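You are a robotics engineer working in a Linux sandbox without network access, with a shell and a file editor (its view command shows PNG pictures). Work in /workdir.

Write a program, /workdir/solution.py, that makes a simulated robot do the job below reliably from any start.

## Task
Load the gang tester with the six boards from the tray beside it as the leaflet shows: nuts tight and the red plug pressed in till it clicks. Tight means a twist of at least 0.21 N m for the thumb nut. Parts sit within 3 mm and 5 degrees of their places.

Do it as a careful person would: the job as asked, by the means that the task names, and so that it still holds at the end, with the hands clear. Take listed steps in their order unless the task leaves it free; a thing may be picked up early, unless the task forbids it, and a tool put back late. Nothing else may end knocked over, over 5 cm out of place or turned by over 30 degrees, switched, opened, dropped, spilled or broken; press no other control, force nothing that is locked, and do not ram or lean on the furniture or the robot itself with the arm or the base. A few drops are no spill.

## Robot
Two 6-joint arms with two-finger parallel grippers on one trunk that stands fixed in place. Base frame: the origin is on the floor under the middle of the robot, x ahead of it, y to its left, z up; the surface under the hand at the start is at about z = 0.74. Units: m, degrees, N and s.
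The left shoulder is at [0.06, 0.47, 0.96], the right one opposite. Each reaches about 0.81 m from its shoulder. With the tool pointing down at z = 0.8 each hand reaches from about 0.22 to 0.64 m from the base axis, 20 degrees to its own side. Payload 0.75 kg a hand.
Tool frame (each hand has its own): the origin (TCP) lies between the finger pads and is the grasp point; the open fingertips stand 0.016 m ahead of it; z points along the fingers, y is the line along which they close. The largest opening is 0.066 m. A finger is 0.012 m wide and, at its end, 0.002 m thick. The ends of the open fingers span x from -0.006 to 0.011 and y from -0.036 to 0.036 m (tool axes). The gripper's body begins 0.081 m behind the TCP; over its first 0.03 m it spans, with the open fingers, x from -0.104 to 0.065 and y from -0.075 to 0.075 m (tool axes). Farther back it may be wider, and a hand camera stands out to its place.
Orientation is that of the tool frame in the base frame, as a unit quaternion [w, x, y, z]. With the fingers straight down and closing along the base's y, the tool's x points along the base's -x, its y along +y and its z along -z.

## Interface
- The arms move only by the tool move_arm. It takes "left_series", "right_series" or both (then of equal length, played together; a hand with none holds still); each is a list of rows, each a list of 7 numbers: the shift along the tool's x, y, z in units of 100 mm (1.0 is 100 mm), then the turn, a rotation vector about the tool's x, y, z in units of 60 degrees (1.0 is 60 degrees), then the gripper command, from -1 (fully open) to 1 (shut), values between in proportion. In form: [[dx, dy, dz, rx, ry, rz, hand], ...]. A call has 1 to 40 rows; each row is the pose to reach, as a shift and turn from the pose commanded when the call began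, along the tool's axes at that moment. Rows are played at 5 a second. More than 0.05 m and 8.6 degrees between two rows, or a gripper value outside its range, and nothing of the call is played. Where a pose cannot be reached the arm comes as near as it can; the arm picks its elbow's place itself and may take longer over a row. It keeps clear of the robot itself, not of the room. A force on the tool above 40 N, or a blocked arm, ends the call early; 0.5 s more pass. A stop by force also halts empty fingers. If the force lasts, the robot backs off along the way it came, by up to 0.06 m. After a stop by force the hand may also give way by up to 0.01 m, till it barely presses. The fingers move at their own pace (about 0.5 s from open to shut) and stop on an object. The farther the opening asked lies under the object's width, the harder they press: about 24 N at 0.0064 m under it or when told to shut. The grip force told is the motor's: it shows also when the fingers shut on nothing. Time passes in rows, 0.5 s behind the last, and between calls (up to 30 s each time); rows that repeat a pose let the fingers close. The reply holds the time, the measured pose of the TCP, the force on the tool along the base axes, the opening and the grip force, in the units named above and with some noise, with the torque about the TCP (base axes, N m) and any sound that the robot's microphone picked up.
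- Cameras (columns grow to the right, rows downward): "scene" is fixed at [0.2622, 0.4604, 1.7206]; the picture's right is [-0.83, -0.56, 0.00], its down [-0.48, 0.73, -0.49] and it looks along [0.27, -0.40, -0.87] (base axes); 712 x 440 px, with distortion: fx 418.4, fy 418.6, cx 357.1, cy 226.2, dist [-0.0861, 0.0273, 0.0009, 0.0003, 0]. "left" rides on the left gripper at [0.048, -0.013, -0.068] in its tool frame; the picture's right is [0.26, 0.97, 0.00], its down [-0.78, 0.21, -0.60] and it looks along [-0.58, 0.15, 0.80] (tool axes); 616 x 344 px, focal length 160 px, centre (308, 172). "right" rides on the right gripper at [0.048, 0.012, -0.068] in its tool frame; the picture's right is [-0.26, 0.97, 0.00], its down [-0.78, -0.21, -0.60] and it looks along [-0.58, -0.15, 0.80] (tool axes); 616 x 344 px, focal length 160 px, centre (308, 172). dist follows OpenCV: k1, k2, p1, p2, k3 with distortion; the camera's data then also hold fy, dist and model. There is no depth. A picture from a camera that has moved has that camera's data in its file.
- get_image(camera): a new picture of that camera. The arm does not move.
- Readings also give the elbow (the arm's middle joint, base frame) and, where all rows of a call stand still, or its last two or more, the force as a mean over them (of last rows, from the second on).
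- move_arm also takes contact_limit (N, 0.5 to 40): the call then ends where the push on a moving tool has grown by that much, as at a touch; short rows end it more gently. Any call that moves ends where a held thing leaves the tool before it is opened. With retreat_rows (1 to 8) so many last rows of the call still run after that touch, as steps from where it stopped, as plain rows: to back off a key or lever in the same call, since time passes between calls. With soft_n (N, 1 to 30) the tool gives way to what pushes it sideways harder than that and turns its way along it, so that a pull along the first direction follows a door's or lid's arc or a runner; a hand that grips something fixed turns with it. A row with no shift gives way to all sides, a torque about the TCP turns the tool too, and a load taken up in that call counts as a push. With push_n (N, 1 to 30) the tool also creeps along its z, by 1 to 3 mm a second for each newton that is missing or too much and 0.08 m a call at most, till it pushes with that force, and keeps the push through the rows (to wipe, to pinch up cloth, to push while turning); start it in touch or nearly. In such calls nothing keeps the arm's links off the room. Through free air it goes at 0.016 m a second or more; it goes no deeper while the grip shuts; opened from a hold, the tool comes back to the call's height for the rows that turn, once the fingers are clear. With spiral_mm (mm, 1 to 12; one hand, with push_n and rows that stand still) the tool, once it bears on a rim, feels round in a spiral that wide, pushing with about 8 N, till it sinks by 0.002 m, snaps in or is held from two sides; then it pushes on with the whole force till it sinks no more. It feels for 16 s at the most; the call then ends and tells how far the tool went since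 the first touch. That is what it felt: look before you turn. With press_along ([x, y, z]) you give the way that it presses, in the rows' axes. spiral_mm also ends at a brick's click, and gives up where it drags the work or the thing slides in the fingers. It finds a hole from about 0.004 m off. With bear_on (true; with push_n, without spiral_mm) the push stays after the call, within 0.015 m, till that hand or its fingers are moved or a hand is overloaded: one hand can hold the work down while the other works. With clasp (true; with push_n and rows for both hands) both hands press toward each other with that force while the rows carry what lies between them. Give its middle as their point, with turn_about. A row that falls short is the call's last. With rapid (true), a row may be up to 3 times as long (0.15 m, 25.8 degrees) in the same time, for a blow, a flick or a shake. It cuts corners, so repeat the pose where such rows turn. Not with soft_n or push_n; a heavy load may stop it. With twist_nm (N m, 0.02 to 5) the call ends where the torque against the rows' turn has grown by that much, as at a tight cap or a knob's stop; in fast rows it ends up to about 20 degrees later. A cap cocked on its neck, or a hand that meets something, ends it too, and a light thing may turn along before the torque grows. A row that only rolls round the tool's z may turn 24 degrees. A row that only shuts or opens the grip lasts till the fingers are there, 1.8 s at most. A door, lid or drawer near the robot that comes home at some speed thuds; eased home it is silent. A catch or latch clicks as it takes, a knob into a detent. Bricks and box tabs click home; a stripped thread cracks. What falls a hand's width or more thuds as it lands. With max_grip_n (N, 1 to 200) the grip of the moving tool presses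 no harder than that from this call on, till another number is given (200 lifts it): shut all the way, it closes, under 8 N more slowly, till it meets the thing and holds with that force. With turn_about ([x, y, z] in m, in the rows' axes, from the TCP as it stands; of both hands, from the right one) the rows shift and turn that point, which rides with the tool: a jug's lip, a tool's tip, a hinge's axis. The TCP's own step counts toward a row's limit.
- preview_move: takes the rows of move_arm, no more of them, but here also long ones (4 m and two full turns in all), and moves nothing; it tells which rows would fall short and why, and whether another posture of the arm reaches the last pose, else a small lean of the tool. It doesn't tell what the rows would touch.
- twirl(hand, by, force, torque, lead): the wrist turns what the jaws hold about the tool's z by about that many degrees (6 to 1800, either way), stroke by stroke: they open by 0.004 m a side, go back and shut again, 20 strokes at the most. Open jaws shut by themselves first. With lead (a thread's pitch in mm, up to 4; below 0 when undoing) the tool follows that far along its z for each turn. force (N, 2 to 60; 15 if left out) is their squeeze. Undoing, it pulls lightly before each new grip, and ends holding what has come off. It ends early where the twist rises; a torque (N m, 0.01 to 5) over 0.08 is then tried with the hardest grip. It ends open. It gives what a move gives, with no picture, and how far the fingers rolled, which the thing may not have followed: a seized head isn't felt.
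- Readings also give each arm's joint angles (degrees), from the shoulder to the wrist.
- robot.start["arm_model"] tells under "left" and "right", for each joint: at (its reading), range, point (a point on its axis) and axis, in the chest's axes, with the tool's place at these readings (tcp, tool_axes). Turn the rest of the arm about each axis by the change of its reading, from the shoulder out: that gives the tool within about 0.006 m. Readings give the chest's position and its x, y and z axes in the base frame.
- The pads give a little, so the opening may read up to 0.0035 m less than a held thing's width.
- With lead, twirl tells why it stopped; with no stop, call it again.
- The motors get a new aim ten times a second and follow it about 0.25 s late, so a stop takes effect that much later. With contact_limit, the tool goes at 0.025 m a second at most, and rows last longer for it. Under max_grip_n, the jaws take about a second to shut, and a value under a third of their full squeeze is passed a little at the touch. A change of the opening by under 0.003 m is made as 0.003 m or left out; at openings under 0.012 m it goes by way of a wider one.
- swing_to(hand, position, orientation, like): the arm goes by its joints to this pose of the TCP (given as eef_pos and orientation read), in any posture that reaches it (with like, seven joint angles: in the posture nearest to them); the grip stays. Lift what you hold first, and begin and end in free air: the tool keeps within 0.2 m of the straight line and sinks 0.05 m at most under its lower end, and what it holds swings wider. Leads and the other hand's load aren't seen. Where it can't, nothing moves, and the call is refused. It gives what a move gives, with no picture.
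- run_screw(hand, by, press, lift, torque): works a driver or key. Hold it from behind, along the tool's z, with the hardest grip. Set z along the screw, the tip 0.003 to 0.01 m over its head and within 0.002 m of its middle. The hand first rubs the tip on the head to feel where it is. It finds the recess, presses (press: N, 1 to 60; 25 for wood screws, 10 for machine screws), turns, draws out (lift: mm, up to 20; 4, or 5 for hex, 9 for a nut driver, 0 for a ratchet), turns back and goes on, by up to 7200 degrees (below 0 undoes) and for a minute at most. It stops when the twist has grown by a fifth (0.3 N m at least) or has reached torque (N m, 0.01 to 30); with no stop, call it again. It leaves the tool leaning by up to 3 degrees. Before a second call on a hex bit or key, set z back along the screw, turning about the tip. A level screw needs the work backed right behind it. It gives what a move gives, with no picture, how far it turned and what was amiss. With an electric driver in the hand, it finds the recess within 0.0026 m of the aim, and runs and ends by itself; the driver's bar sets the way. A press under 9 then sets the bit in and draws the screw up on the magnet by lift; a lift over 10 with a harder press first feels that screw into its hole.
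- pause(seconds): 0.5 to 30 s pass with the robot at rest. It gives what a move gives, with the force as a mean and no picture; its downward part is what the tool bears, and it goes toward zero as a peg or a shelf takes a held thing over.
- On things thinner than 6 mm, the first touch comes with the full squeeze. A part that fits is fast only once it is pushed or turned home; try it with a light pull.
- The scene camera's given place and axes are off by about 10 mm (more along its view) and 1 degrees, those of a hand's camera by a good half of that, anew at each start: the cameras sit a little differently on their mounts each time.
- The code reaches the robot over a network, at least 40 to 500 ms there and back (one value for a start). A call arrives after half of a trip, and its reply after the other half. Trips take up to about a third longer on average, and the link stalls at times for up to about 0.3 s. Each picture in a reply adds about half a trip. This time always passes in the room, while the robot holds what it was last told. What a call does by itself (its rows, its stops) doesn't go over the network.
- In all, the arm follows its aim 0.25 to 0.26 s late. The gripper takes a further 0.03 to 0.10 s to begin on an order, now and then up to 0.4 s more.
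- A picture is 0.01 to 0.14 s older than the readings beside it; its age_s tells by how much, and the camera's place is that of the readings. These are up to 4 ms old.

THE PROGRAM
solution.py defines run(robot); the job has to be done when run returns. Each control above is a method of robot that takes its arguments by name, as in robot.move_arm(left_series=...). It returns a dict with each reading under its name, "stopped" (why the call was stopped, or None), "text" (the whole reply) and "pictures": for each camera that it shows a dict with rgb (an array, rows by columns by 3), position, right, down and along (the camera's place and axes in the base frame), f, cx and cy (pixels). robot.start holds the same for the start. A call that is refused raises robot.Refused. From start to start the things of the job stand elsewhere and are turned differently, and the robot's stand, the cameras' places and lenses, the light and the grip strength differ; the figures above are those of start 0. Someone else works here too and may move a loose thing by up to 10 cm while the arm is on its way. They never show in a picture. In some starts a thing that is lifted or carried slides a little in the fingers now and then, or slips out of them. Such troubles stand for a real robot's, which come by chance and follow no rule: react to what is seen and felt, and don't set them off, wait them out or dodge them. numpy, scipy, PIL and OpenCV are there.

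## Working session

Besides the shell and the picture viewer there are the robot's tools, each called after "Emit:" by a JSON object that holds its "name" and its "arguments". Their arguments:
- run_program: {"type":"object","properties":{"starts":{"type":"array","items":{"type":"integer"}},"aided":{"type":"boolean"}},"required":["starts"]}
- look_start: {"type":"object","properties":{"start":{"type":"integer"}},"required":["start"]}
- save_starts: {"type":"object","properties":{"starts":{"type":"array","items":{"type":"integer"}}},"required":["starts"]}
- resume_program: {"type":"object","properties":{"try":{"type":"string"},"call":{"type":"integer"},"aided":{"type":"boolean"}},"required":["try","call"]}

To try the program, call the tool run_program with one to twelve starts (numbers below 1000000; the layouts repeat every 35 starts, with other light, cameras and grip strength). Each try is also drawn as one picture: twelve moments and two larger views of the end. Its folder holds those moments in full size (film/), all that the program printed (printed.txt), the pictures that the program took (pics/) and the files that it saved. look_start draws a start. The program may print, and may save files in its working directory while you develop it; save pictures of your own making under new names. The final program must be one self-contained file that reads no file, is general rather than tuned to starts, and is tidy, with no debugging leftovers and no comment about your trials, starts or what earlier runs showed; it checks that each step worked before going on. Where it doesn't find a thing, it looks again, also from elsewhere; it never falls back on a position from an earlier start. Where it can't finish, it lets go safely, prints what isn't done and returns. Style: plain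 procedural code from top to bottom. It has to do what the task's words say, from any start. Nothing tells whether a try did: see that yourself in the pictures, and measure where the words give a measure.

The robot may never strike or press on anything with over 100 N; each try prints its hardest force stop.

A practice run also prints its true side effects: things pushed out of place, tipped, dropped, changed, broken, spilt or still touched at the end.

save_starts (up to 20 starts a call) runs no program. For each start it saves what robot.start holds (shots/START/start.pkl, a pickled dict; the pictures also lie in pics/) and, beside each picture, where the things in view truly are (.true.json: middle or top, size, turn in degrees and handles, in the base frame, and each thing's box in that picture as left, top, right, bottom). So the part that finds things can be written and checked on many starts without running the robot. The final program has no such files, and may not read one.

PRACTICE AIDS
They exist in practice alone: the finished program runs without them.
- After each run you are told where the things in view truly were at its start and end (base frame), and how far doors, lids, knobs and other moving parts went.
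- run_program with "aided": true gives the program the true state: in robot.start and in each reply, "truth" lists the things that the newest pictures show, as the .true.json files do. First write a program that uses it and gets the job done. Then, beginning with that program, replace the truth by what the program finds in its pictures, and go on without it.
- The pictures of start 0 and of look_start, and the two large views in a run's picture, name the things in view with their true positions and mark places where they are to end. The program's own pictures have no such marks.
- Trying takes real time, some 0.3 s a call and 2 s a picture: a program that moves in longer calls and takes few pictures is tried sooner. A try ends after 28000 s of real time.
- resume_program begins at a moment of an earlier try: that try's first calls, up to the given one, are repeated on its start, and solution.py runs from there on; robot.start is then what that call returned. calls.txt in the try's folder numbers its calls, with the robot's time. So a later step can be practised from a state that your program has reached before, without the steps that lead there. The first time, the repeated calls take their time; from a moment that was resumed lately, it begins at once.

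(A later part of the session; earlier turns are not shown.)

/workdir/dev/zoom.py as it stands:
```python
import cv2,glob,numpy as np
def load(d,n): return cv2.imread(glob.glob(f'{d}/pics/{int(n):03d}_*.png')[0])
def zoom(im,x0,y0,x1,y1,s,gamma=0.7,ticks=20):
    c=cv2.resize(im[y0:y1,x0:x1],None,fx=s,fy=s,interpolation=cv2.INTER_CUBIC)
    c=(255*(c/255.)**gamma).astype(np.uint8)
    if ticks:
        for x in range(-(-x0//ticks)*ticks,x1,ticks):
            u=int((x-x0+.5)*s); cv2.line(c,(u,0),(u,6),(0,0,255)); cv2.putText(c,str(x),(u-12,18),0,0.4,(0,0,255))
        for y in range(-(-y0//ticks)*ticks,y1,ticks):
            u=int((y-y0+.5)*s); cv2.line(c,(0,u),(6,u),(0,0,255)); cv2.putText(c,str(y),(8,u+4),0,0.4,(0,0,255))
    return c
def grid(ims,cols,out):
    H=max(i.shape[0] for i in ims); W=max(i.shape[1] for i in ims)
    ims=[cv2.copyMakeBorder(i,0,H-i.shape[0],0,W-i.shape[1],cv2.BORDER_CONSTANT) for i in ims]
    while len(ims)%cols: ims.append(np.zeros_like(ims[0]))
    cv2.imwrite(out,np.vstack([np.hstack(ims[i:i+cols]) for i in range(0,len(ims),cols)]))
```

```bash
cd /workdir; mkdir -p src; cat > src/p1.py <<'E'
"""Loads the gang tester: boards, probe heads, clamp bars, thumb nuts and the interlock plug.

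Things are found by fitting solid models to the edges in the hand cameras' pictures. Poses are 4 x 4
matrices in the tester's frame: origin on the table under the middle stud, axes as the robot's base.
"""
from itertools import product
from types import SimpleNamespace as Record

import cv2
import numpy as np
from scipy.spatial import ConvexHull
from scipy.spatial.transform import Rotation


# ---------------------------------------------------------------- geometry

def rx(a):
    c, s = np.cos(np.radians(a)), np.sin(np.radians(a))
    return np.array([[1, 0, 0], [0, c, -s], [0, s, c]])


def ry(a):
    c, s = np.cos(np.radians(a)), np.sin(np.radians(a))
    return np.array([[c, 0, s], [0, 1, 0], [-s, 0, c]])


def rz(a):
    c, s = np.cos(np.radians(a)), np.sin(np.radians(a))
    return np.array([[c, -s, 0], [s, c, 0], [0, 0, 1]])


def frame(p=(0, 0, 0), R=np.eye(3)):
    T = np.eye(4)
    T[:3, :3], T[:3, 3] = R, p
    return T


def inv(T):
    return frame(-T[:3, :3].T @ T[:3, 3], T[:3, :3].T)


def apply(T, p):
    return np.asarray(p) @ T[..., :3, :3].swapaxes(-1, -2) + (T[..., None, :3, 3] if T.ndim > 2 else T[:3, 3])


def nudge(x):
    """The pose for a shift (m) and a rotation vector (degrees)."""
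    return frame(x[:3], Rotation.from_rotvec(x[3:], degrees=True).as_matrix())


def between(A, B):
    """The shift and rotation vector that lead from A to B, in A's axes."""
    D = inv(A) @ B
    return np.r_[D[:3, 3], Rotation.from_matrix(D[:3, :3]).as_rotvec(degrees=True)]


def raised(T, height):
    return frame([0, 0, height]) @ T


def heading(T):
    return np.degrees(np.arctan2(T[1, 0], T[0, 0]))


def unit(v):
    return v / (np.linalg.norm(v, axis=-1, keepdims=True) + 1e-12)


def tool_pose(p, yaw=0, pitch=0, roll=0):
    """A hand at p that points down, leaning its fingers by pitch toward the direction yaw."""
    return frame(p, rz(yaw) @ ry(180 - pitch) @ rz(roll))


# ---------------------------------------------------------------- the arms' kinematics, in the base frame

UPPER, FOREARM, HAND, BEND = 0.30594, 0.3, 0.1997, 11.31


def shoulder(side):
    return np.array([0.06, -0.47 * side, 0.96])


def forward(side, q):
    A = rz(side * q[0])
    B = A @ ry(q[1] + q[2])
    R = B @ rz(side * q[3]) @ ry(q[4]) @ rz(side * q[5])
    return frame(shoulder(side) + UPPER * (A @ ry(q[1] + BEND))[:, 2] + FOREARM * B[:, 2] + HAND * R[:, 2], R)


def inverse(side, T):
    """Joint angles for a tool pose, elbow up. Out of reach, the elbow comes out straight."""
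    w = T[:3, 3] - HAND * T[:3, 2] - shoulder(side)
    bend = np.arccos(np.clip((w @ w - UPPER ** 2 - FOREARM ** 2) / (2 * UPPER * FOREARM), -1, 1))
    rise = np.arctan2(np.hypot(w[0], w[1]), w[2]) - np.arctan2(FOREARM * np.sin(bend), UPPER + FOREARM * np.cos(bend))
    waist = np.arctan2(w[1], w[0])
    M = (rz(np.degrees(waist)) @ ry(np.degrees(rise + bend))).T @ T[:3, :3]
    q = [side * waist, rise, bend, side * np.arctan2(M[1, 2], M[0, 2]), np.arccos(np.clip(M[2, 2], -1, 1)),
         side * np.arctan2(M[2, 1], -M[2, 0])]
    return np.degrees(q) + [0, -BEND, BEND, 0, 0, 0]


def levers(side, q):
    """How far the upper arm, the forearm and the hand stick out, and the hand's pull on the wrist's first two joints."""
    A = rz(side * q[0])
    B = A @ ry(q[1] + q[2])
    C = B @ rz(side * q[3])
    hand = (C @ ry(q[4]))[:, 2]
    return np.array([np.sin(np.radians(q[1] + BEND)), B[:, 2] @ A[:, 0], hand @ A[:, 0],
                     side * (hand[0] * B[1, 2] - hand[1] * B[0, 2]), hand[0] * C[1, 1] - hand[1] * C[0, 1]])
E
cat > src/p2.py <<'E'


# ---------------------------------------------------------------- solid models, given in mm

WHITE, GREY, STEEL, CASE = (230, 228, 222), (180, 178, 172), (170, 170, 170), (185, 180, 170)
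PLATE, PAD, PANEL, FOAM, DARK = (42, 40, 50), (66, 65, 82), (105, 105, 108), (52, 51, 64), (45, 45, 45)
TEAL, GREEN, BROWN, GOLD = (110, 165, 170), (165, 180, 120), (128, 72, 45), (205, 165, 70)
BLUE, RED, BLACK = (45, 100, 185), (205, 55, 50), (22, 18, 18)
COLUMN, STUD_TOP = 0.082, 0.101


def hull(points, colour, edges=True):
    return np.array(points, float) / 1000, np.array(colour, float), edges


def box(x0, x1, y0, y1, z0, z1, colour, edges=True):
    return hull(list(product((x0, x1), (y0, y1), (z0, z1))), colour, edges)


def prism(corners, z0, z1, colour, edges=True):
    return hull([(x, y, z) for x, y in corners for z in (z0, z1)], colour, edges)


def circle(x, y, r, n=16):
    return [(x + r * np.cos(a), y + r * np.sin(a)) for a in np.arange(n) * 2 * np.pi / n]


def oval(x, y, r, half):
    return [(x + r * np.cos(a), y + s * (half + r * np.sin(a))) for a in np.linspace(0, np.pi, 7) for s in (-1, 1)]


def spot(corners, z, colour):
    return prism(corners, z - 0.3, z + 0.05, colour)


def moved(solids, T):
    return [(apply(T, p), colour, edges) for p, colour, edges in solids]


def build(solids, step):
    """A body of convex solids: their planes, and samples along the edges that show in pictures."""
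    planes, samples = [], []
    for s, (p, _, edges) in enumerate(solids):
        h = ConvexHull(p)
        n = h.equations[:, :3]
        face = (n @ n.T > 0.9995).argmax(1)
        planes.append(h.equations[np.unique(face)])
        for i, k in product(range(len(n)), range(3)):
            j = h.neighbors[i, k]
            if i < j and face[i] != face[j]:
                a, b = p[np.delete(h.simplices[i], k)]
                count = max(1, round(np.linalg.norm(b - a) / step))
                samples += [(s, edges, *(a + (b - a) * (m + 0.5) / count), *(b - a), *n[i], *n[j]) for m in range(count)]
    samples, most = np.array(samples), max(map(len, planes))
    shown = samples[samples[:, 1] > 0]
    centre = np.array([(p.min(0) + p.max(0)) / 2 for p, _, _ in solids])
    corners = np.vstack([p for p, _, _ in solids])
    return Record(planes=np.array([np.pad(q, ((0, most - len(q)), (0, 0)), 'edge') for q in planes]), centre=centre,
                  radius=np.array([np.linalg.norm(s[0] - c, axis=1).max() for s, c in zip(solids, centre)]),
                  colour=np.array([s[1] for s in solids]), corners=corners, size=np.linalg.norm(corners, axis=1).max(),
                  skin=np.vstack([corners, samples[::int(0.003 / step) + 1, 2:5]]), solid=shown[:, 0].astype(int),
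                  point=shown[:, 2:5], tangent=unit(shown[:, 5:8]), n1=shown[:, 8:11], n2=shown[:, 11:14])


def tester_solids():
    nest = [box(5.9, 23.1, -23.9, 23.9, 46, 55.5, GREY), box(27.2, 104.9, -21.9, 21.9, 46, 51.8, PAD),
            box(23.2, 40.2, 28.7, 33.9, 46, 55.3, WHITE), box(23.2, 40.2, -33.9, -28.7, 46, 55.3, WHITE),
            box(108.8, 114, -33.9, 33.9, 46, 55.3, WHITE), box(90, 114, 28.7, 33.9, 46, 55.3, WHITE),
            box(76.8, 114, -33.9, -11.7, 46, 55.3, WHITE)]
    nest += [prism(circle(14.6, y, 1.8, 6), 55, 62, STEEL, False) for y in (-13, 13)]
    solids = [box(-123.6, 123.6, -128.4, 125.5, 38.3, 46, PLATE), box(-123.6, 123.6, -169.6, -128.4, 38.3, 45.6, PANEL),
              box(-123.6, 123.6, -169.6, 125.5, 0, 38.3, CASE)]
    for y in (COLUMN, 0, -COLUMN):
        solids += moved(nest, frame([0, y, 0])) + moved(nest, frame([0, y, 0], rz(180)))
        solids += moved([prism(circle(0, 0, 3.6, 8), 46, 78, PANEL, False), prism(circle(0, 0, 4.1, 12), 78, 101, STEEL)],
                        frame([0, y, 0]))
    solids += [box(-77, -43, y, y + 2, 45, 55.7, BLACK) for y in (-161, -139)]
    return solids + [box(x, x + 2, -161, -137, 45, 55.7, BLACK) for x in (-77, -45)]


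def board_solids():
    return [prism([(-42, -25), (-39, -28), (10.2, -28), (10.2, 28), (-39, 28), (-42, 25)], 0, 1.6, GREEN),
            prism([(10.2, -11), (39, -11), (42, -8), (42, 25), (39, 28), (10.2, 28)], 0, 1.6, GREEN),
            prism(oval(27.3, 8.3, 12.6, 5.6), 1.6, 6.3, DARK), spot(oval(27.3, 8.3, 8.1, 5.6), 6.3, (170, 180, 150)),
            box(-1.7, 12.2, -27.3, -13.3, 1.6, 6.8, DARK), box(-19.7, -11.7, 8, 16.1, 1.6, 2, DARK),
            box(-29.2, -24.7, -11, -4.9, 1.6, 2, DARK)]


def head_solids():
    solids = [box(-25, -11.6, -21.9, 21.9, 0.3, 18.7, BROWN), box(-11.6, 25, -21.9, 21.9, 3.2, 18.7, BROWN)]
    for s in (-1, 1):
        solids.append(hull([(x, s * y, z) for x in (-7.7, 23.6) for y, z in ((12.7, 18), (16.5, 18), (14.2, 23), (16.5, 23))], BROWN))
        solids.append(spot(circle(-18.4, s * 13, 2.2, 12), 18.7, BLACK))
        solids += [spot(circle(-2.8 + 8.5 * i, s * y, 1.5, 8), 18.7, GOLD) for i in range(4) for y in (3.9, 19.5)]
    return solids


def finger_solids(s):
    def cut(x, z, thickness):
        return [(x, s * 0.1 * (16 - z), z), (x, s * (0.1 * (16 - z) + thickness), z)]
    return [hull(cut(-0.44, 16, 1.9) + cut(9.44, 16, 1.9) + cut(20.2, -38, 20.4) + cut(-19.7, -38, 20.4), DARK),
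            hull(cut(21, -37, 21) + cut(-20, -37, 21) + cut(-26.5, -57, 24) + cut(30.5, -48, 24) + cut(31.5, -60, 24)
                 + cut(-20.5, -85, 24) + cut(19.5, -85, 24), DARK, False)]


TESTER = build(tester_solids(), 0.0025)
TABLE = build([box(-340, 330, -700, 700, -20, 0, TEAL, False)], 1)
LEAFLET = build([hull([(x, y, z) for x, z in ((160, 0), (330, 0), (320, 265)) for y in (-310, 270)], WHITE, False)], 1)
FINGERS = {s: build(finger_solids(s), 0.001) for s in (-1, 1)}
PALM = build([box(-36, 32, -76, 76, -112, -78, DARK), box(-34, 34, -34, 34, -235, -112, DARK),
              hull([(x, y, z) for x, z in ((30, -84), (48, -70), (61, -74), (68, -87), (55, -97)) for y in (-24, 24)], DARK),
              hull([(x, y, z) for x, z in ((-36, -116), (-97, -95), (-112, -126), (-76, -149)) for y in (-25, 25)], DARK)], 0.008)
BODY = dict(
    board=build(board_solids(), 0.0012),
    head=build(head_solids(), 0.0012),
    bar=build([box(-50, 50, -12, 12, 0, 11.8, BLUE), spot(circle(0, 0, 4.6), 11.8, (12, 25, 60))], 0.0012),
    nut=build([prism(circle(0, 0, 14.2, 20), 0, 14.2, DARK), spot(circle(0, 0, 6.1), 14.2, GOLD),
               spot(circle(0, 0, 3.8), 14.25, BLACK)], 0.0012),
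    plug=build([hull([(x * (15.2 - e), y * (10.3 - e), z) for x, y in product((-1, 1), (-1, 1))
                      for z, e in ((13, 0), (32, 0), (34.1, 2.2))], RED), box(-13.2, 13.2, -8.7, 8.7, 0, 13, RED)], 0.0012),
    tray=build([box(-130, 130, y, y + 12, 0, 57, FOAM) for y in (-135, 123)] + [box(x, x + 12, -135, 135, 0, 57, FOAM) for x in (-130, 118)]
               + [box(-118, 118, -123, 123, 0, 20, FOAM, False)], 0.004))


def fingers(T, gap):
    return [(FINGERS[s], T @ frame([0, s * gap / 2, 0])) for s in (-1, 1)]


def depth_in(points, body, T, limit):
    """How near any of the points comes to a body, at most limit; below zero inside it."""
    p = apply(inv(T), points)
    p = p[(p * p).sum(1) < (body.size + limit) ** 2]
    i, s = np.nonzero((p * p).sum(1)[:, None] - 2 * p @ body.centre.T + (body.centre ** 2).sum(1) < (body.radius + limit) ** 2)
    return (np.einsum('nfk,nk->nf', body.planes[s, :, :3], p[i]) + body.planes[s, :, 3]).max(1).min(initial=limit)


def clearance(movers, scene, limit=0.03):
    """The least distance between two lists of placed bodies, at most limit."""
    for (a, A), (b, B) in product(movers, scene):
        if np.linalg.norm(A[:3, 3] - B[:3, 3]) < a.size + b.size + limit:
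            limit = min(depth_in(apply(A, a.skin), b, B, limit), depth_in(apply(B, b.skin), a, A, limit))
            if limit < 0:
                break
    return limit
E
cat > src/p3.py <<'E'


# ---------------------------------------------------------------- fitting bodies to pictures

def pixel(view, p):
    return view.f * p[..., :2] / np.maximum(p[..., 2:], 1e-3) + view.centre


def rays(view, uv):
    return unit(np.c_[(np.asarray(uv, float) - view.centre) / view.f, np.ones(len(uv))])


def inside(view, uv, margin=2):
    h, w = view.rgb.shape[:2]
    return (uv[..., 0] > margin) & (uv[..., 0] < w - 1 - margin) & (uv[..., 1] > margin) & (uv[..., 1] < h - 1 - margin)


def sample(image, uv):
    flat = uv.reshape(-1, 2).astype(np.float32)
    grid = np.pad(flat, ((0, -len(flat) % 256 + 256), (0, 0))).reshape(-1, 256, 2)
    out = cv2.remap(image, grid, None, cv2.INTER_LINEAR, borderMode=cv2.BORDER_REPLICATE)
    return out.reshape(grid.shape[0] * 256, -1)[:len(flat)].reshape(*uv.shape[:-1], *image.shape[2:])


def cast(view, scene, uv):
    """What each pixel's ray meets first: distance, body, solid and shaded colour."""
    sight = rays(view, uv)
    middle = unit(sight.sum(0))
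    spread = np.arccos(np.clip((sight @ middle).min(initial=1), -1, 1))
    depth, owner, solid = np.full(len(uv), 9.0), np.full(len(uv), -1), np.full(len(uv), -1)
    colour = np.zeros((len(uv), 3))
    for k, (body, T) in enumerate(scene):
        local = inv(T) @ view.pose
        eye = local[:3, 3]
        c = (body.centre - eye) @ local[:3, :3]
        far = np.linalg.norm(c, axis=1)
        near = np.flatnonzero((far < body.radius) | (np.arccos(np.clip(c @ middle / far, -1, 1))
                                                     < spread + np.arcsin(np.minimum(body.radius / far, 1))))
        r, s = np.nonzero(far[near] ** 2 - np.maximum(sight @ c[near].T, 0) ** 2 < body.radius[near] ** 2)
        if not len(r):
            continue
        s, planes = near[s], body.planes
        rate = np.einsum('nfk,nk->nf', planes[s, :, :3], sight[r] @ local[:3, :3].T) + 1e-12
        t = -(planes[..., :3] @ eye + planes[..., 3])[s] / rate
        entering = np.where(rate < 0, t, -9)
        face, first = entering.argmax(1), entering.max(1)
        hit = np.flatnonzero((first > 0) & (first < np.where(rate > 0, t, 9).min(1)) & (first < depth[r]))
        hit = hit[np.argsort(-first[hit])]
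        r, s = r[hit], s[hit]
        depth[r], owner[r], solid[r] = first[hit], k, s
        colour[r] = body.colour[s] * (0.72 + 0.28 * planes[s, face[hit], :3] @ T[2, :3])[:, None]
    return depth, owner, solid, colour


def outline(view, body, T, others, backdrop=None, most=1000):
    """The visible edge samples of a body, each with the step in colour that is expected across it."""
    to_camera = inv(view.pose) @ T
    sight = inv(to_camera)[:3, 3] - body.point
    front1, front2 = (body.n1 * sight).sum(1) > 0, (body.n2 * sight).sum(1) > 0
    sharp = (body.n1 * body.n2).sum(1) < 0.8
    p = apply(to_camera, body.point)
    uv = pixel(view, p)
    keep = np.flatnonzero(((front1 != front2) | (front1 & sharp)) & (p[:, 2] > 0.015) & inside(view, uv))
    keep = keep[np.linspace(0, len(keep) - 1, min(len(keep), 2 * most)).astype(int)]
    p, uv = p[keep], uv[keep]
    normal = unit(pixel(view, p + 1e-4 * body.tangent[keep] @ to_camera[:3, :3].T) - uv) @ [[0, 1], [-1, 0]]
    found = cast(view, [(body, T)] + others, np.vstack([uv + k * normal for k in (-0.6, 0.6, -1.6, 1.6)]))
    depth, owner, solid, colour = (np.stack(np.split(a, 4)) for a in found)
    distance = np.linalg.norm(p, axis=1)
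    own = (owner == 0) & (solid == body.solid[keep])
    hidden = (depth < distance - 0.008) & ~own
    if backdrop is not None:
        colour[owner < 0], owner[owner < 0] = backdrop, 0
    step = colour[3] - colour[2]
    good = ((own & (depth > distance - 0.006))[:2].any(0) & ~hidden.any(0) & (owner >= 0).all(0)
            & (np.linalg.norm(step, axis=1) > 30) & ((step * (colour[1] - colour[0])).sum(1) > 0.3 * (step * step).sum(1)))
    return Record(point=body.point[keep[good]], uv=uv[good], normal=normal[good], step=step[good])


def measure(view, edges, span):
    """Where each edge sample truly lies along its normal, and how clearly it shows."""
    k = np.arange(-span - 2, span + 3)
    line = edges.uv[:, None] + k[:, None] * edges.normal[:, None]
    side = (edges.normal @ [[0, 1], [-1, 0]])[:, None]
    profile = np.einsum('nkc,nc->nk', sum(sample(view.rgb, line + a * side) for a in (-1, 0, 1)) / 3, unit(edges.step))
    g = (profile[:, 2:] - profile[:, :-2]) / np.linalg.norm(edges.step, axis=1)[:, None]
    peak = (g[:, 1:-1] >= g[:, 2:]) & (g[:, 1:-1] > g[:, :-2])
    merit = np.clip(g[:, 1:-1], 0, 0.7) * peak * np.exp(-0.5 * (k[2:-2] / (span + 0.5)) ** 2)
    i, n = merit.argmax(1) + 1, np.arange(len(g))
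    a, b, c = g[n, i - 1], g[n, i], g[n, i + 1]
    shift = k[i + 1] + np.clip((c - a) / np.maximum(4 * b - 2 * a - 2 * c, 1e-6), -0.5, 0.5)
    return edges.uv + shift[:, None] * edges.normal, np.clip((merit.max(1) - 0.1) / 0.3, 0, 1)


def fit(view, body, T, others, sigma, spans=(5, 3, 2), prior=None, backdrop=None):
    """Slide a body, held to a prior pose by sigma, till its edges lie on those of the picture.

    Gives the pose, the share of its edge samples that were found, their count, and the information in them.
    """
    prior, stiff = T if prior is None else prior, 1 / np.square(sigma)
    for span in spans:
        edges = outline(view, body, T, others, backdrop)
        if len(edges.uv) < 12:
            return Record(pose=T, share=0.0, count=0, info=np.zeros((6, 6)))
        target, clear = measure(view, edges, span)
        for scale in span * np.array([1, 0.6, 0.4, 0.3]):
            to_camera = inv(view.pose) @ T
            p = apply(to_camera, edges.point)
            miss = ((pixel(view, p) - target) * edges.normal).sum(1)
            pull = np.c_[edges.normal, -(edges.normal * p[:, :2]).sum(1) / p[:, 2]] * view.f / p[:, 2:] @ to_camera[:3, :3]
            J = np.c_[pull, np.radians(np.cross(edges.point, pull))]
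            weight = clear / (1 + (miss / scale) ** 2) ** 2
            info = J.T @ (J * weight[:, None])
            T = T @ nudge(-np.linalg.solve(info + np.diag(stiff), J.T @ (weight * miss) + stiff * between(prior, T)))
    return Record(pose=T, share=np.mean((clear > 0.2) & (np.abs(miss) < 1)), count=len(miss), info=info)


def search(view, body, T, others, poses, blur=1.5, backdrop=None):
    """How well the body's edges, as they show at T, agree with the picture at each of many poses near it."""
    edges = outline(view, body, T, others, backdrop, most=300)
    if len(edges.uv) < 12:
        return np.zeros(len(poses))
    if blur not in view.slopes:
        soft = cv2.GaussianBlur(view.rgb, (0, 0), blur)
        view.slopes[blur] = [cv2.Sobel(soft, -1, dx, 1 - dx, scale=blur * 0.3) for dx in (1, 0)]
    want = edges.step / (edges.step ** 2).sum(1)[:, None]
    merits = []
    for some in np.array_split(np.asarray(poses), len(poses) // 300 + 1):
        uv = pixel(view, apply(inv(view.pose) @ some, edges.point))
        g = sum((sample(slope, uv) * want).sum(2) * n for slope, n in zip(view.slopes[blur], edges.normal.T))
        merits.append((np.clip(g, -0.2, 0.6) * inside(view, uv)).mean(1))
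    return np.concatenate(merits)
E
cat > dev/core.py <<'E'
import sys,pickle,json,glob,os,time
sys.path.insert(0,'/workdir/dev')
from zoom import *
for _f in sorted(glob.glob('/workdir/src/p*.py')): exec(compile(open(_f).read(),_f,'exec'))
np.set_printoptions(linewidth=200,suppress=True,precision=2)
def draw(view,items,s=2,crop=None,gamma=.7):
    im=cv2.resize(np.clip(view.rgb,0,255).astype(np.uint8)[...,::-1],None,fx=s,fy=s,interpolation=cv2.INTER_CUBIC); im=(255*(im/255.)**gamma).astype(np.uint8)
    for uv,c in items:
        for u in uv: cv2.circle(im,tuple(np.round((u+.5)*s*8-4).astype(int).tolist()),7,c,-1,cv2.LINE_AA,3)
    if crop: im=im[int(crop[1]*s):int(crop[3]*s),int(crop[0]*s):int(crop[2]*s)]
    return im
def picpose(p): return frame(p['position'],Rotation.from_matrix(np.array([p['right'],p['down'],p['along']]).T).as_matrix())
def read_pose(r,h): return frame(r[h+'_eef_pos'],Rotation.from_quat(np.roll(r[h+'_orientation'],-1)).as_matrix())
def mkview(rgb,pose): return Record(rgb=rgb.astype(np.float32),pose=pose,f=159.5,centre=np.array([307.5,171.5]),slopes={})
SIDE={'left':-1,'right':1}
E
cat > dev/t16.py <<'E'
exec(open('/workdir/dev/core.py').read())
OPEN=build(sum([moved(finger_solids(s),frame([0,s*.033,0])) for s in(-1,1)],[]),.001)
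ims=[];OUT={}
for n in(2,6,9,15):
    L=[l for l in pickle.load(open(f'runs/009_start{n}/log.pkl','rb')) if l['kind']=='pic']
    for h in SIDE:
        ls=[l for l in L if l['h']==h]; ps=[l['r']['pictures'][h] for l in ls]
        mount=inv(read_pose(ls[0]['last'],h))@picpose(ps[0])
        for p in ps:
            r=p['rgb'].astype(float); m=(r[...,1]>1.2*r[...,0])&(r[...,2]>1.2*r[...,0])&(abs(r[...,2]/(r[...,1]+1)-1.03)<.2)&(r[...,1]>60)
            print(np.median(r[m],0).astype(int) if m.sum()>2000 else None,end='')
        print()
        res=[]
        for k in(0,1,2,3):
            v=mkview(ps[k]['rgb'],mount); t0=time.time(); T=np.eye(4)
            for step,blur in((.004,3),(.0015,1.5)):
                G=np.array([frame(np.array(d)*step)@T for d in product(range(-4,5),repeat=3)])
                T=G[search(v,OPEN,T,[],G,blur,(150,170,170)).argmax()]
            f=fit(v,OPEN,T,[],[.01]*3+[.15]*3,(4,3,2,2),np.eye(4),(150,170,170))
            print('  ',n,h,k,between(np.eye(4),f.pose)*[1e3,1e3,1e3,1,1,1],round(f.share,2),f.count,round(time.time()-t0,2)); res.append(f)
            if k==0: ims.append(draw(v,[(outline(v,OPEN,f.pose,[],(150,170,170)).uv,(0,0,255))],1))
        OUT[n,h]=(mount,inv(max(res,key=lambda f:f.share).pose)@mount)
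pickle.dump(OUT,open('dev/eyes.pkl','wb'))
grid(ims,2,'v/a.png')
E
python dev/t16.py
```

```text
[120 166 179][129 177 190][121 167 180][107 147 157][136 186 200][123 170 183][116 161 174]
   2 left 0 [-9.7  -0.49  9.22  0.11 -0.03 -0.19] 0.76 252 0.1
   2 left 1 [-9.7  -0.45  8.89  0.03  0.02 -0.05] 0.72 252 0.07
   2 left 2 [-9.71 -0.43  9.04  0.04 -0.   -0.04] 0.56 252 0.08
   2 left 3 [-9.69 -0.51  9.18  0.13 -0.03 -0.22] 1.0 252 0.08
[106 151 154][101 142 144][115 160 163][109 154 157][107 151 154][122 169 172][107 152 155][ 92 132 134][114 158 161][ 86 125 127][113 158 161][110 154 157][117 162 165]
   2 right 0 [-6.82 -1.85  4.94  0.14 -0.12 -0.07] 0.88 253 0.11
   2 right 1 [-6.85 -1.84  5.03  0.14 -0.11 -0.05] 0.95 253 0.12
   2 right 2 [-6.9  -1.83  5.18  0.12 -0.12 -0.05] 0.92 253 0.12
   2 right 3 [-6.93 -1.85  5.31  0.1  -0.12 -0.04] 0.87 253 0.12
[122 162 157][120 160 155][112 152 147][115 152 146][114 149 144][126 163 157][123 163 158]
   6 left 0 [-10.83   1.8    6.33  -0.19   0.03   0.23] 0.74 253 0.11
   6 left 1 [-10.76   1.74   6.77  -0.09   0.06   0.07] 0.66 253 0.12
   6 left 2 [-13.25   1.1   -9.08  -0.07   0.03   0.03] 0.44 256 0.11
   6 left 3 [-10.81   1.81   6.39  -0.21   0.1    0.28] 0.99 253 0.11
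[125 168 166][137 182 180][130 175 173][127 168 166][133 177 176][142 192 191][125 170 169][123 166 165][145 190 189][134 172 177][142 190 189][126 171 169][145 193 191]
   6 right 0 [  6.78  11.16 -10.23  -0.17   0.02  -0.02] 0.85 245 0.11
   6 right 1 [  6.81  11.16 -10.26  -0.18   0.03  -0.02] 0.98 245 0.11
   6 right 2 [  6.79  11.14 -10.19  -0.19   0.04  -0.03] 0.97 245 0.11
   6 right 3 [  6.82  11.19 -10.24  -0.14   0.04   0.02] 0.85 245 0.11
[120 162 167][110 150 154][120 164 168][111 151 156][131 174 178][126 166 169][125 168 172]
   9 left 0 [ 8.44 -0.45 -3.3   0.21 -0.06 -0.33] 0.82 245 0.11
   9 left 1 [ 7.74 -0.4  -7.15  0.12  0.04 -0.05] 0.45 250 0.12
   9 left 2 [ 8.43 -0.43 -3.48  0.24 -0.01 -0.21] 0.73 245 0.11
   9 left 3 [ 8.46 -0.47 -3.35  0.24 -0.07 -0.34] 1.0 245 0.09
[111 146 150][118 154 157][111 145 148][123 161 165][118 156 160][112 149 152][102 136 139][ 95 127 130][121 159 162][102 137 141][120 158 162][107 142 145][111 146 149]
   9 right 0 [ 1.31  0.42  2.56  0.1   0.02 -0.31] 0.87 247 0.12
   9 right 1 [ 1.31  0.42  2.56  0.1   0.01 -0.33] 1.0 247 0.12
   9 right 2 [ 1.32  0.4   2.56  0.12  0.03 -0.33] 1.0 247 0.11
   9 right 3 [ 1.3   0.42  2.7   0.12  0.03 -0.28] 0.93 247 0.11
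[121 174 185][131 186 197][121 173 184][125 181 193][138 196 208][131 179 189][146 206 218]
   15 left 0 [-4.24  2.55  5.21  0.11 -0.1  -0.15] 0.79 252 0.12
   15 left 1 [-4.4   2.6   5.26  0.02 -0.06 -0.03] 0.56 252 0.12
   15 left 2 [-5.75  2.35 -4.79  0.06 -0.01 -0.02] 0.5 256 0.11
   15 left 3 [-4.23  2.56  5.21  0.12 -0.17 -0.17] 1.0 252 0.11
[126 184 198][135 193 206][126 180 193][119 172 185][123 178 191][126 181 194][126 183 196][124 181 194][132 187 200][107 148 169][139 198 211][127 181 193][120 170 182]
   15 right 0 [-3.58 -4.24  2.19  0.28  0.02 -0.41] 0.91 253 0.11
   15 right 1 [-3.59 -4.23  2.16  0.31  0.08 -0.43] 1.0 252 0.11
   15 right 2 [-3.58 -4.21  2.1   0.28  0.08 -0.44] 0.97 253 0.11
   15 right 3 [-3.66 -4.22  2.51  0.29  0.06 -0.36] 0.83 253 0.1
```

View /workdir/v/a.png

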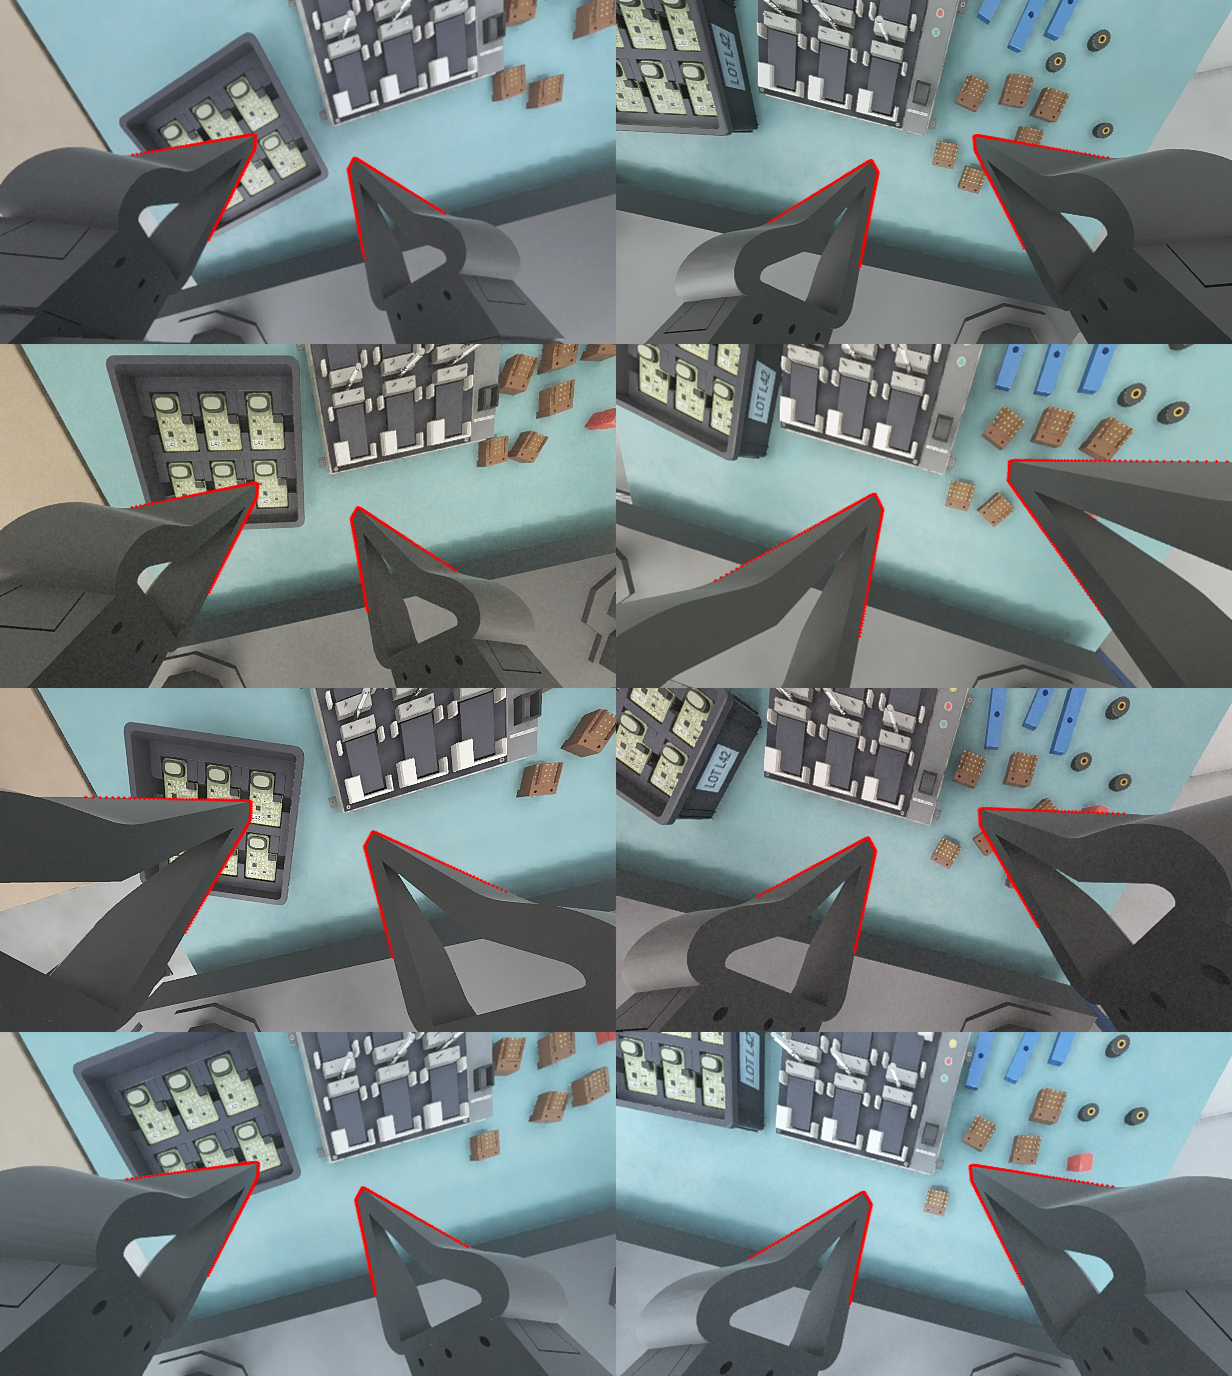

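```bash
cd /workdir; ls; ls src dev runs; cat src/p1.py
```

```text
dev
pics
runs
shots
solution.py
src
start0
v
dev:
C39.pkl
V1.pkl
ba.py
core.py
ex2.py
ex3.py
ex4.py
ex5.py
ex_base.py
eyes.pkl
fing.pkl
fing.py
geo.py
kin.py
lib.py
par.py
par2.py
pnp.py
sheet.py
t1.py
t10.py
t11.py
t12.py
t13.py
t14.pkl
t14.py
t15.py
t16.py
t2.py
t3.pkl
t3.py
t4.pkl
t4.py
t5.pkl
t5.py
t6.py
t7.py
t8.py
t9.py
vis.py
zoom.py

runs:
002_start1
004_start1
005_start1
006_start1
007_start1
008_start11
009_start15
009_start2
009_start6
009_start9

src:
p1.py
p2.py
p3.py
"""Loads the gang tester: boards, probe heads, clamp bars, thumb nuts and the interlock plug.

Things are found by fitting solid models to the edges in the hand cameras' pictures. Poses are 4 x 4
matrices in the tester's frame: origin on the table under the middle stud, axes as the robot's base.
"""
from itertools import product
from types import SimpleNamespace as Record

import cv2
import numpy as np
from scipy.spatial import ConvexHull
from scipy.spatial.transform import Rotation


# ---------------------------------------------------------------- geometry

def rx(a):
    c, s = np.cos(np.radians(a)), np.sin(np.radians(a))
    return np.array([[1, 0, 0], [0, c, -s], [0, s, c]])


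def ry(a):
    c, s = np.cos(np.radians(a)), np.sin(np.radians(a))
    return np.array([[c, 0, s], [0, 1, 0], [-s, 0, c]])


def rz(a):
    c, s = np.cos(np.radians(a)), np.sin(np.radians(a))
    return np.array([[c, -s, 0], [s, c, 0], [0, 0, 1]])


def frame(p=(0, 0, 0), R=np.eye(3)):
    T = np.eye(4)
    T[:3, :3], T[:3, 3] = R, p
    return T


def inv(T):
    return frame(-T[:3, :3].T @ T[:3, 3], T[:3, :3].T)


def apply(T, p):
    return np.asarray(p) @ T[..., :3, :3].swapaxes(-1, -2) + (T[..., None, :3, 3] if T.ndim > 2 else T[:3, 3])


def nudge(x):
    """The pose for a shift (m) and a rotation vector (degrees)."""
    return frame(x[:3], Rotation.from_rotvec(x[3:], degrees=True).as_matrix())


def between(A, B):
    """The shift and rotation vector that lead from A to B, in A's axes."""
    D = inv(A) @ B
    return np.r_[D[:3, 3], Rotation.from_matrix(D[:3, :3]).as_rotvec(degrees=True)]


def raised(T, height):
    return frame([0, 0, height]) @ T


def heading(T):
    return np.degrees(np.arctan2(T[1, 0], T[0, 0]))


def unit(v):
    return v / (np.linalg.norm(v, axis=-1, keepdims=True) + 1e-12)


def tool_pose(p, yaw=0, pitch=0, roll=0):
    """A hand at p that points down, leaning its fingers by pitch toward the direction yaw."""
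    return frame(p, rz(yaw) @ ry(180 - pitch) @ rz(roll))


# ---------------------------------------------------------------- the arms' kinematics, in the base frame

UPPER, FOREARM, HAND, BEND = 0.30594, 0.3, 0.1997, 11.31


def shoulder(side):
    return np.array([0.06, -0.47 * side, 0.96])


def forward(side, q):
    A = rz(side * q[0])
    B = A @ ry(q[1] + q[2])
    R = B @ rz(side * q[3]) @ ry(q[4]) @ rz(side * q[5])
    return frame(shoulder(side) + UPPER * (A @ ry(q[1] + BEND))[:, 2] + FOREARM * B[:, 2] + HAND * R[:, 2], R)


def inverse(side, T):
    """Joint angles for a tool pose, elbow up. Out of reach, the elbow comes out straight."""
    w = T[:3, 3] - HAND * T[:3, 2] - shoulder(side)
    bend = np.arccos(np.clip((w @ w - UPPER ** 2 - FOREARM ** 2) / (2 * UPPER * FOREARM), -1, 1))
    rise = np.arctan2(np.hypot(w[0], w[1]), w[2]) - np.arctan2(FOREARM * np.sin(bend), UPPER + FOREARM * np.cos(bend))
    waist = np.arctan2(w[1], w[0])
    M = (rz(np.degrees(waist)) @ ry(np.degrees(rise + bend))).T @ T[:3, :3]
    q = [side * waist, rise, bend, side * np.arctan2(M[1, 2], M[0, 2]), np.arccos(np.clip(M[2, 2], -1, 1)),
         side * np.arctan2(M[2, 1], -M[2, 0])]
    return np.degrees(q) + [0, -BEND, BEND, 0, 0, 0]


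def levers(side, q):
    """How far the upper arm, the forearm and the hand stick out, and the hand's pull on the wrist's first two joints."""
    A = rz(side * q[0])
    B = A @ ry(q[1] + q[2])
    C = B @ rz(side * q[3])
    hand = (C @ ry(q[4]))[:, 2]
    return np.array([np.sin(np.radians(q[1] + BEND)), B[:, 2] @ A[:, 0], hand @ A[:, 0],
                     side * (hand[0] * B[1, 2] - hand[1] * B[0, 2]), hand[0] * C[1, 1] - hand[1] * C[0, 1]])
```

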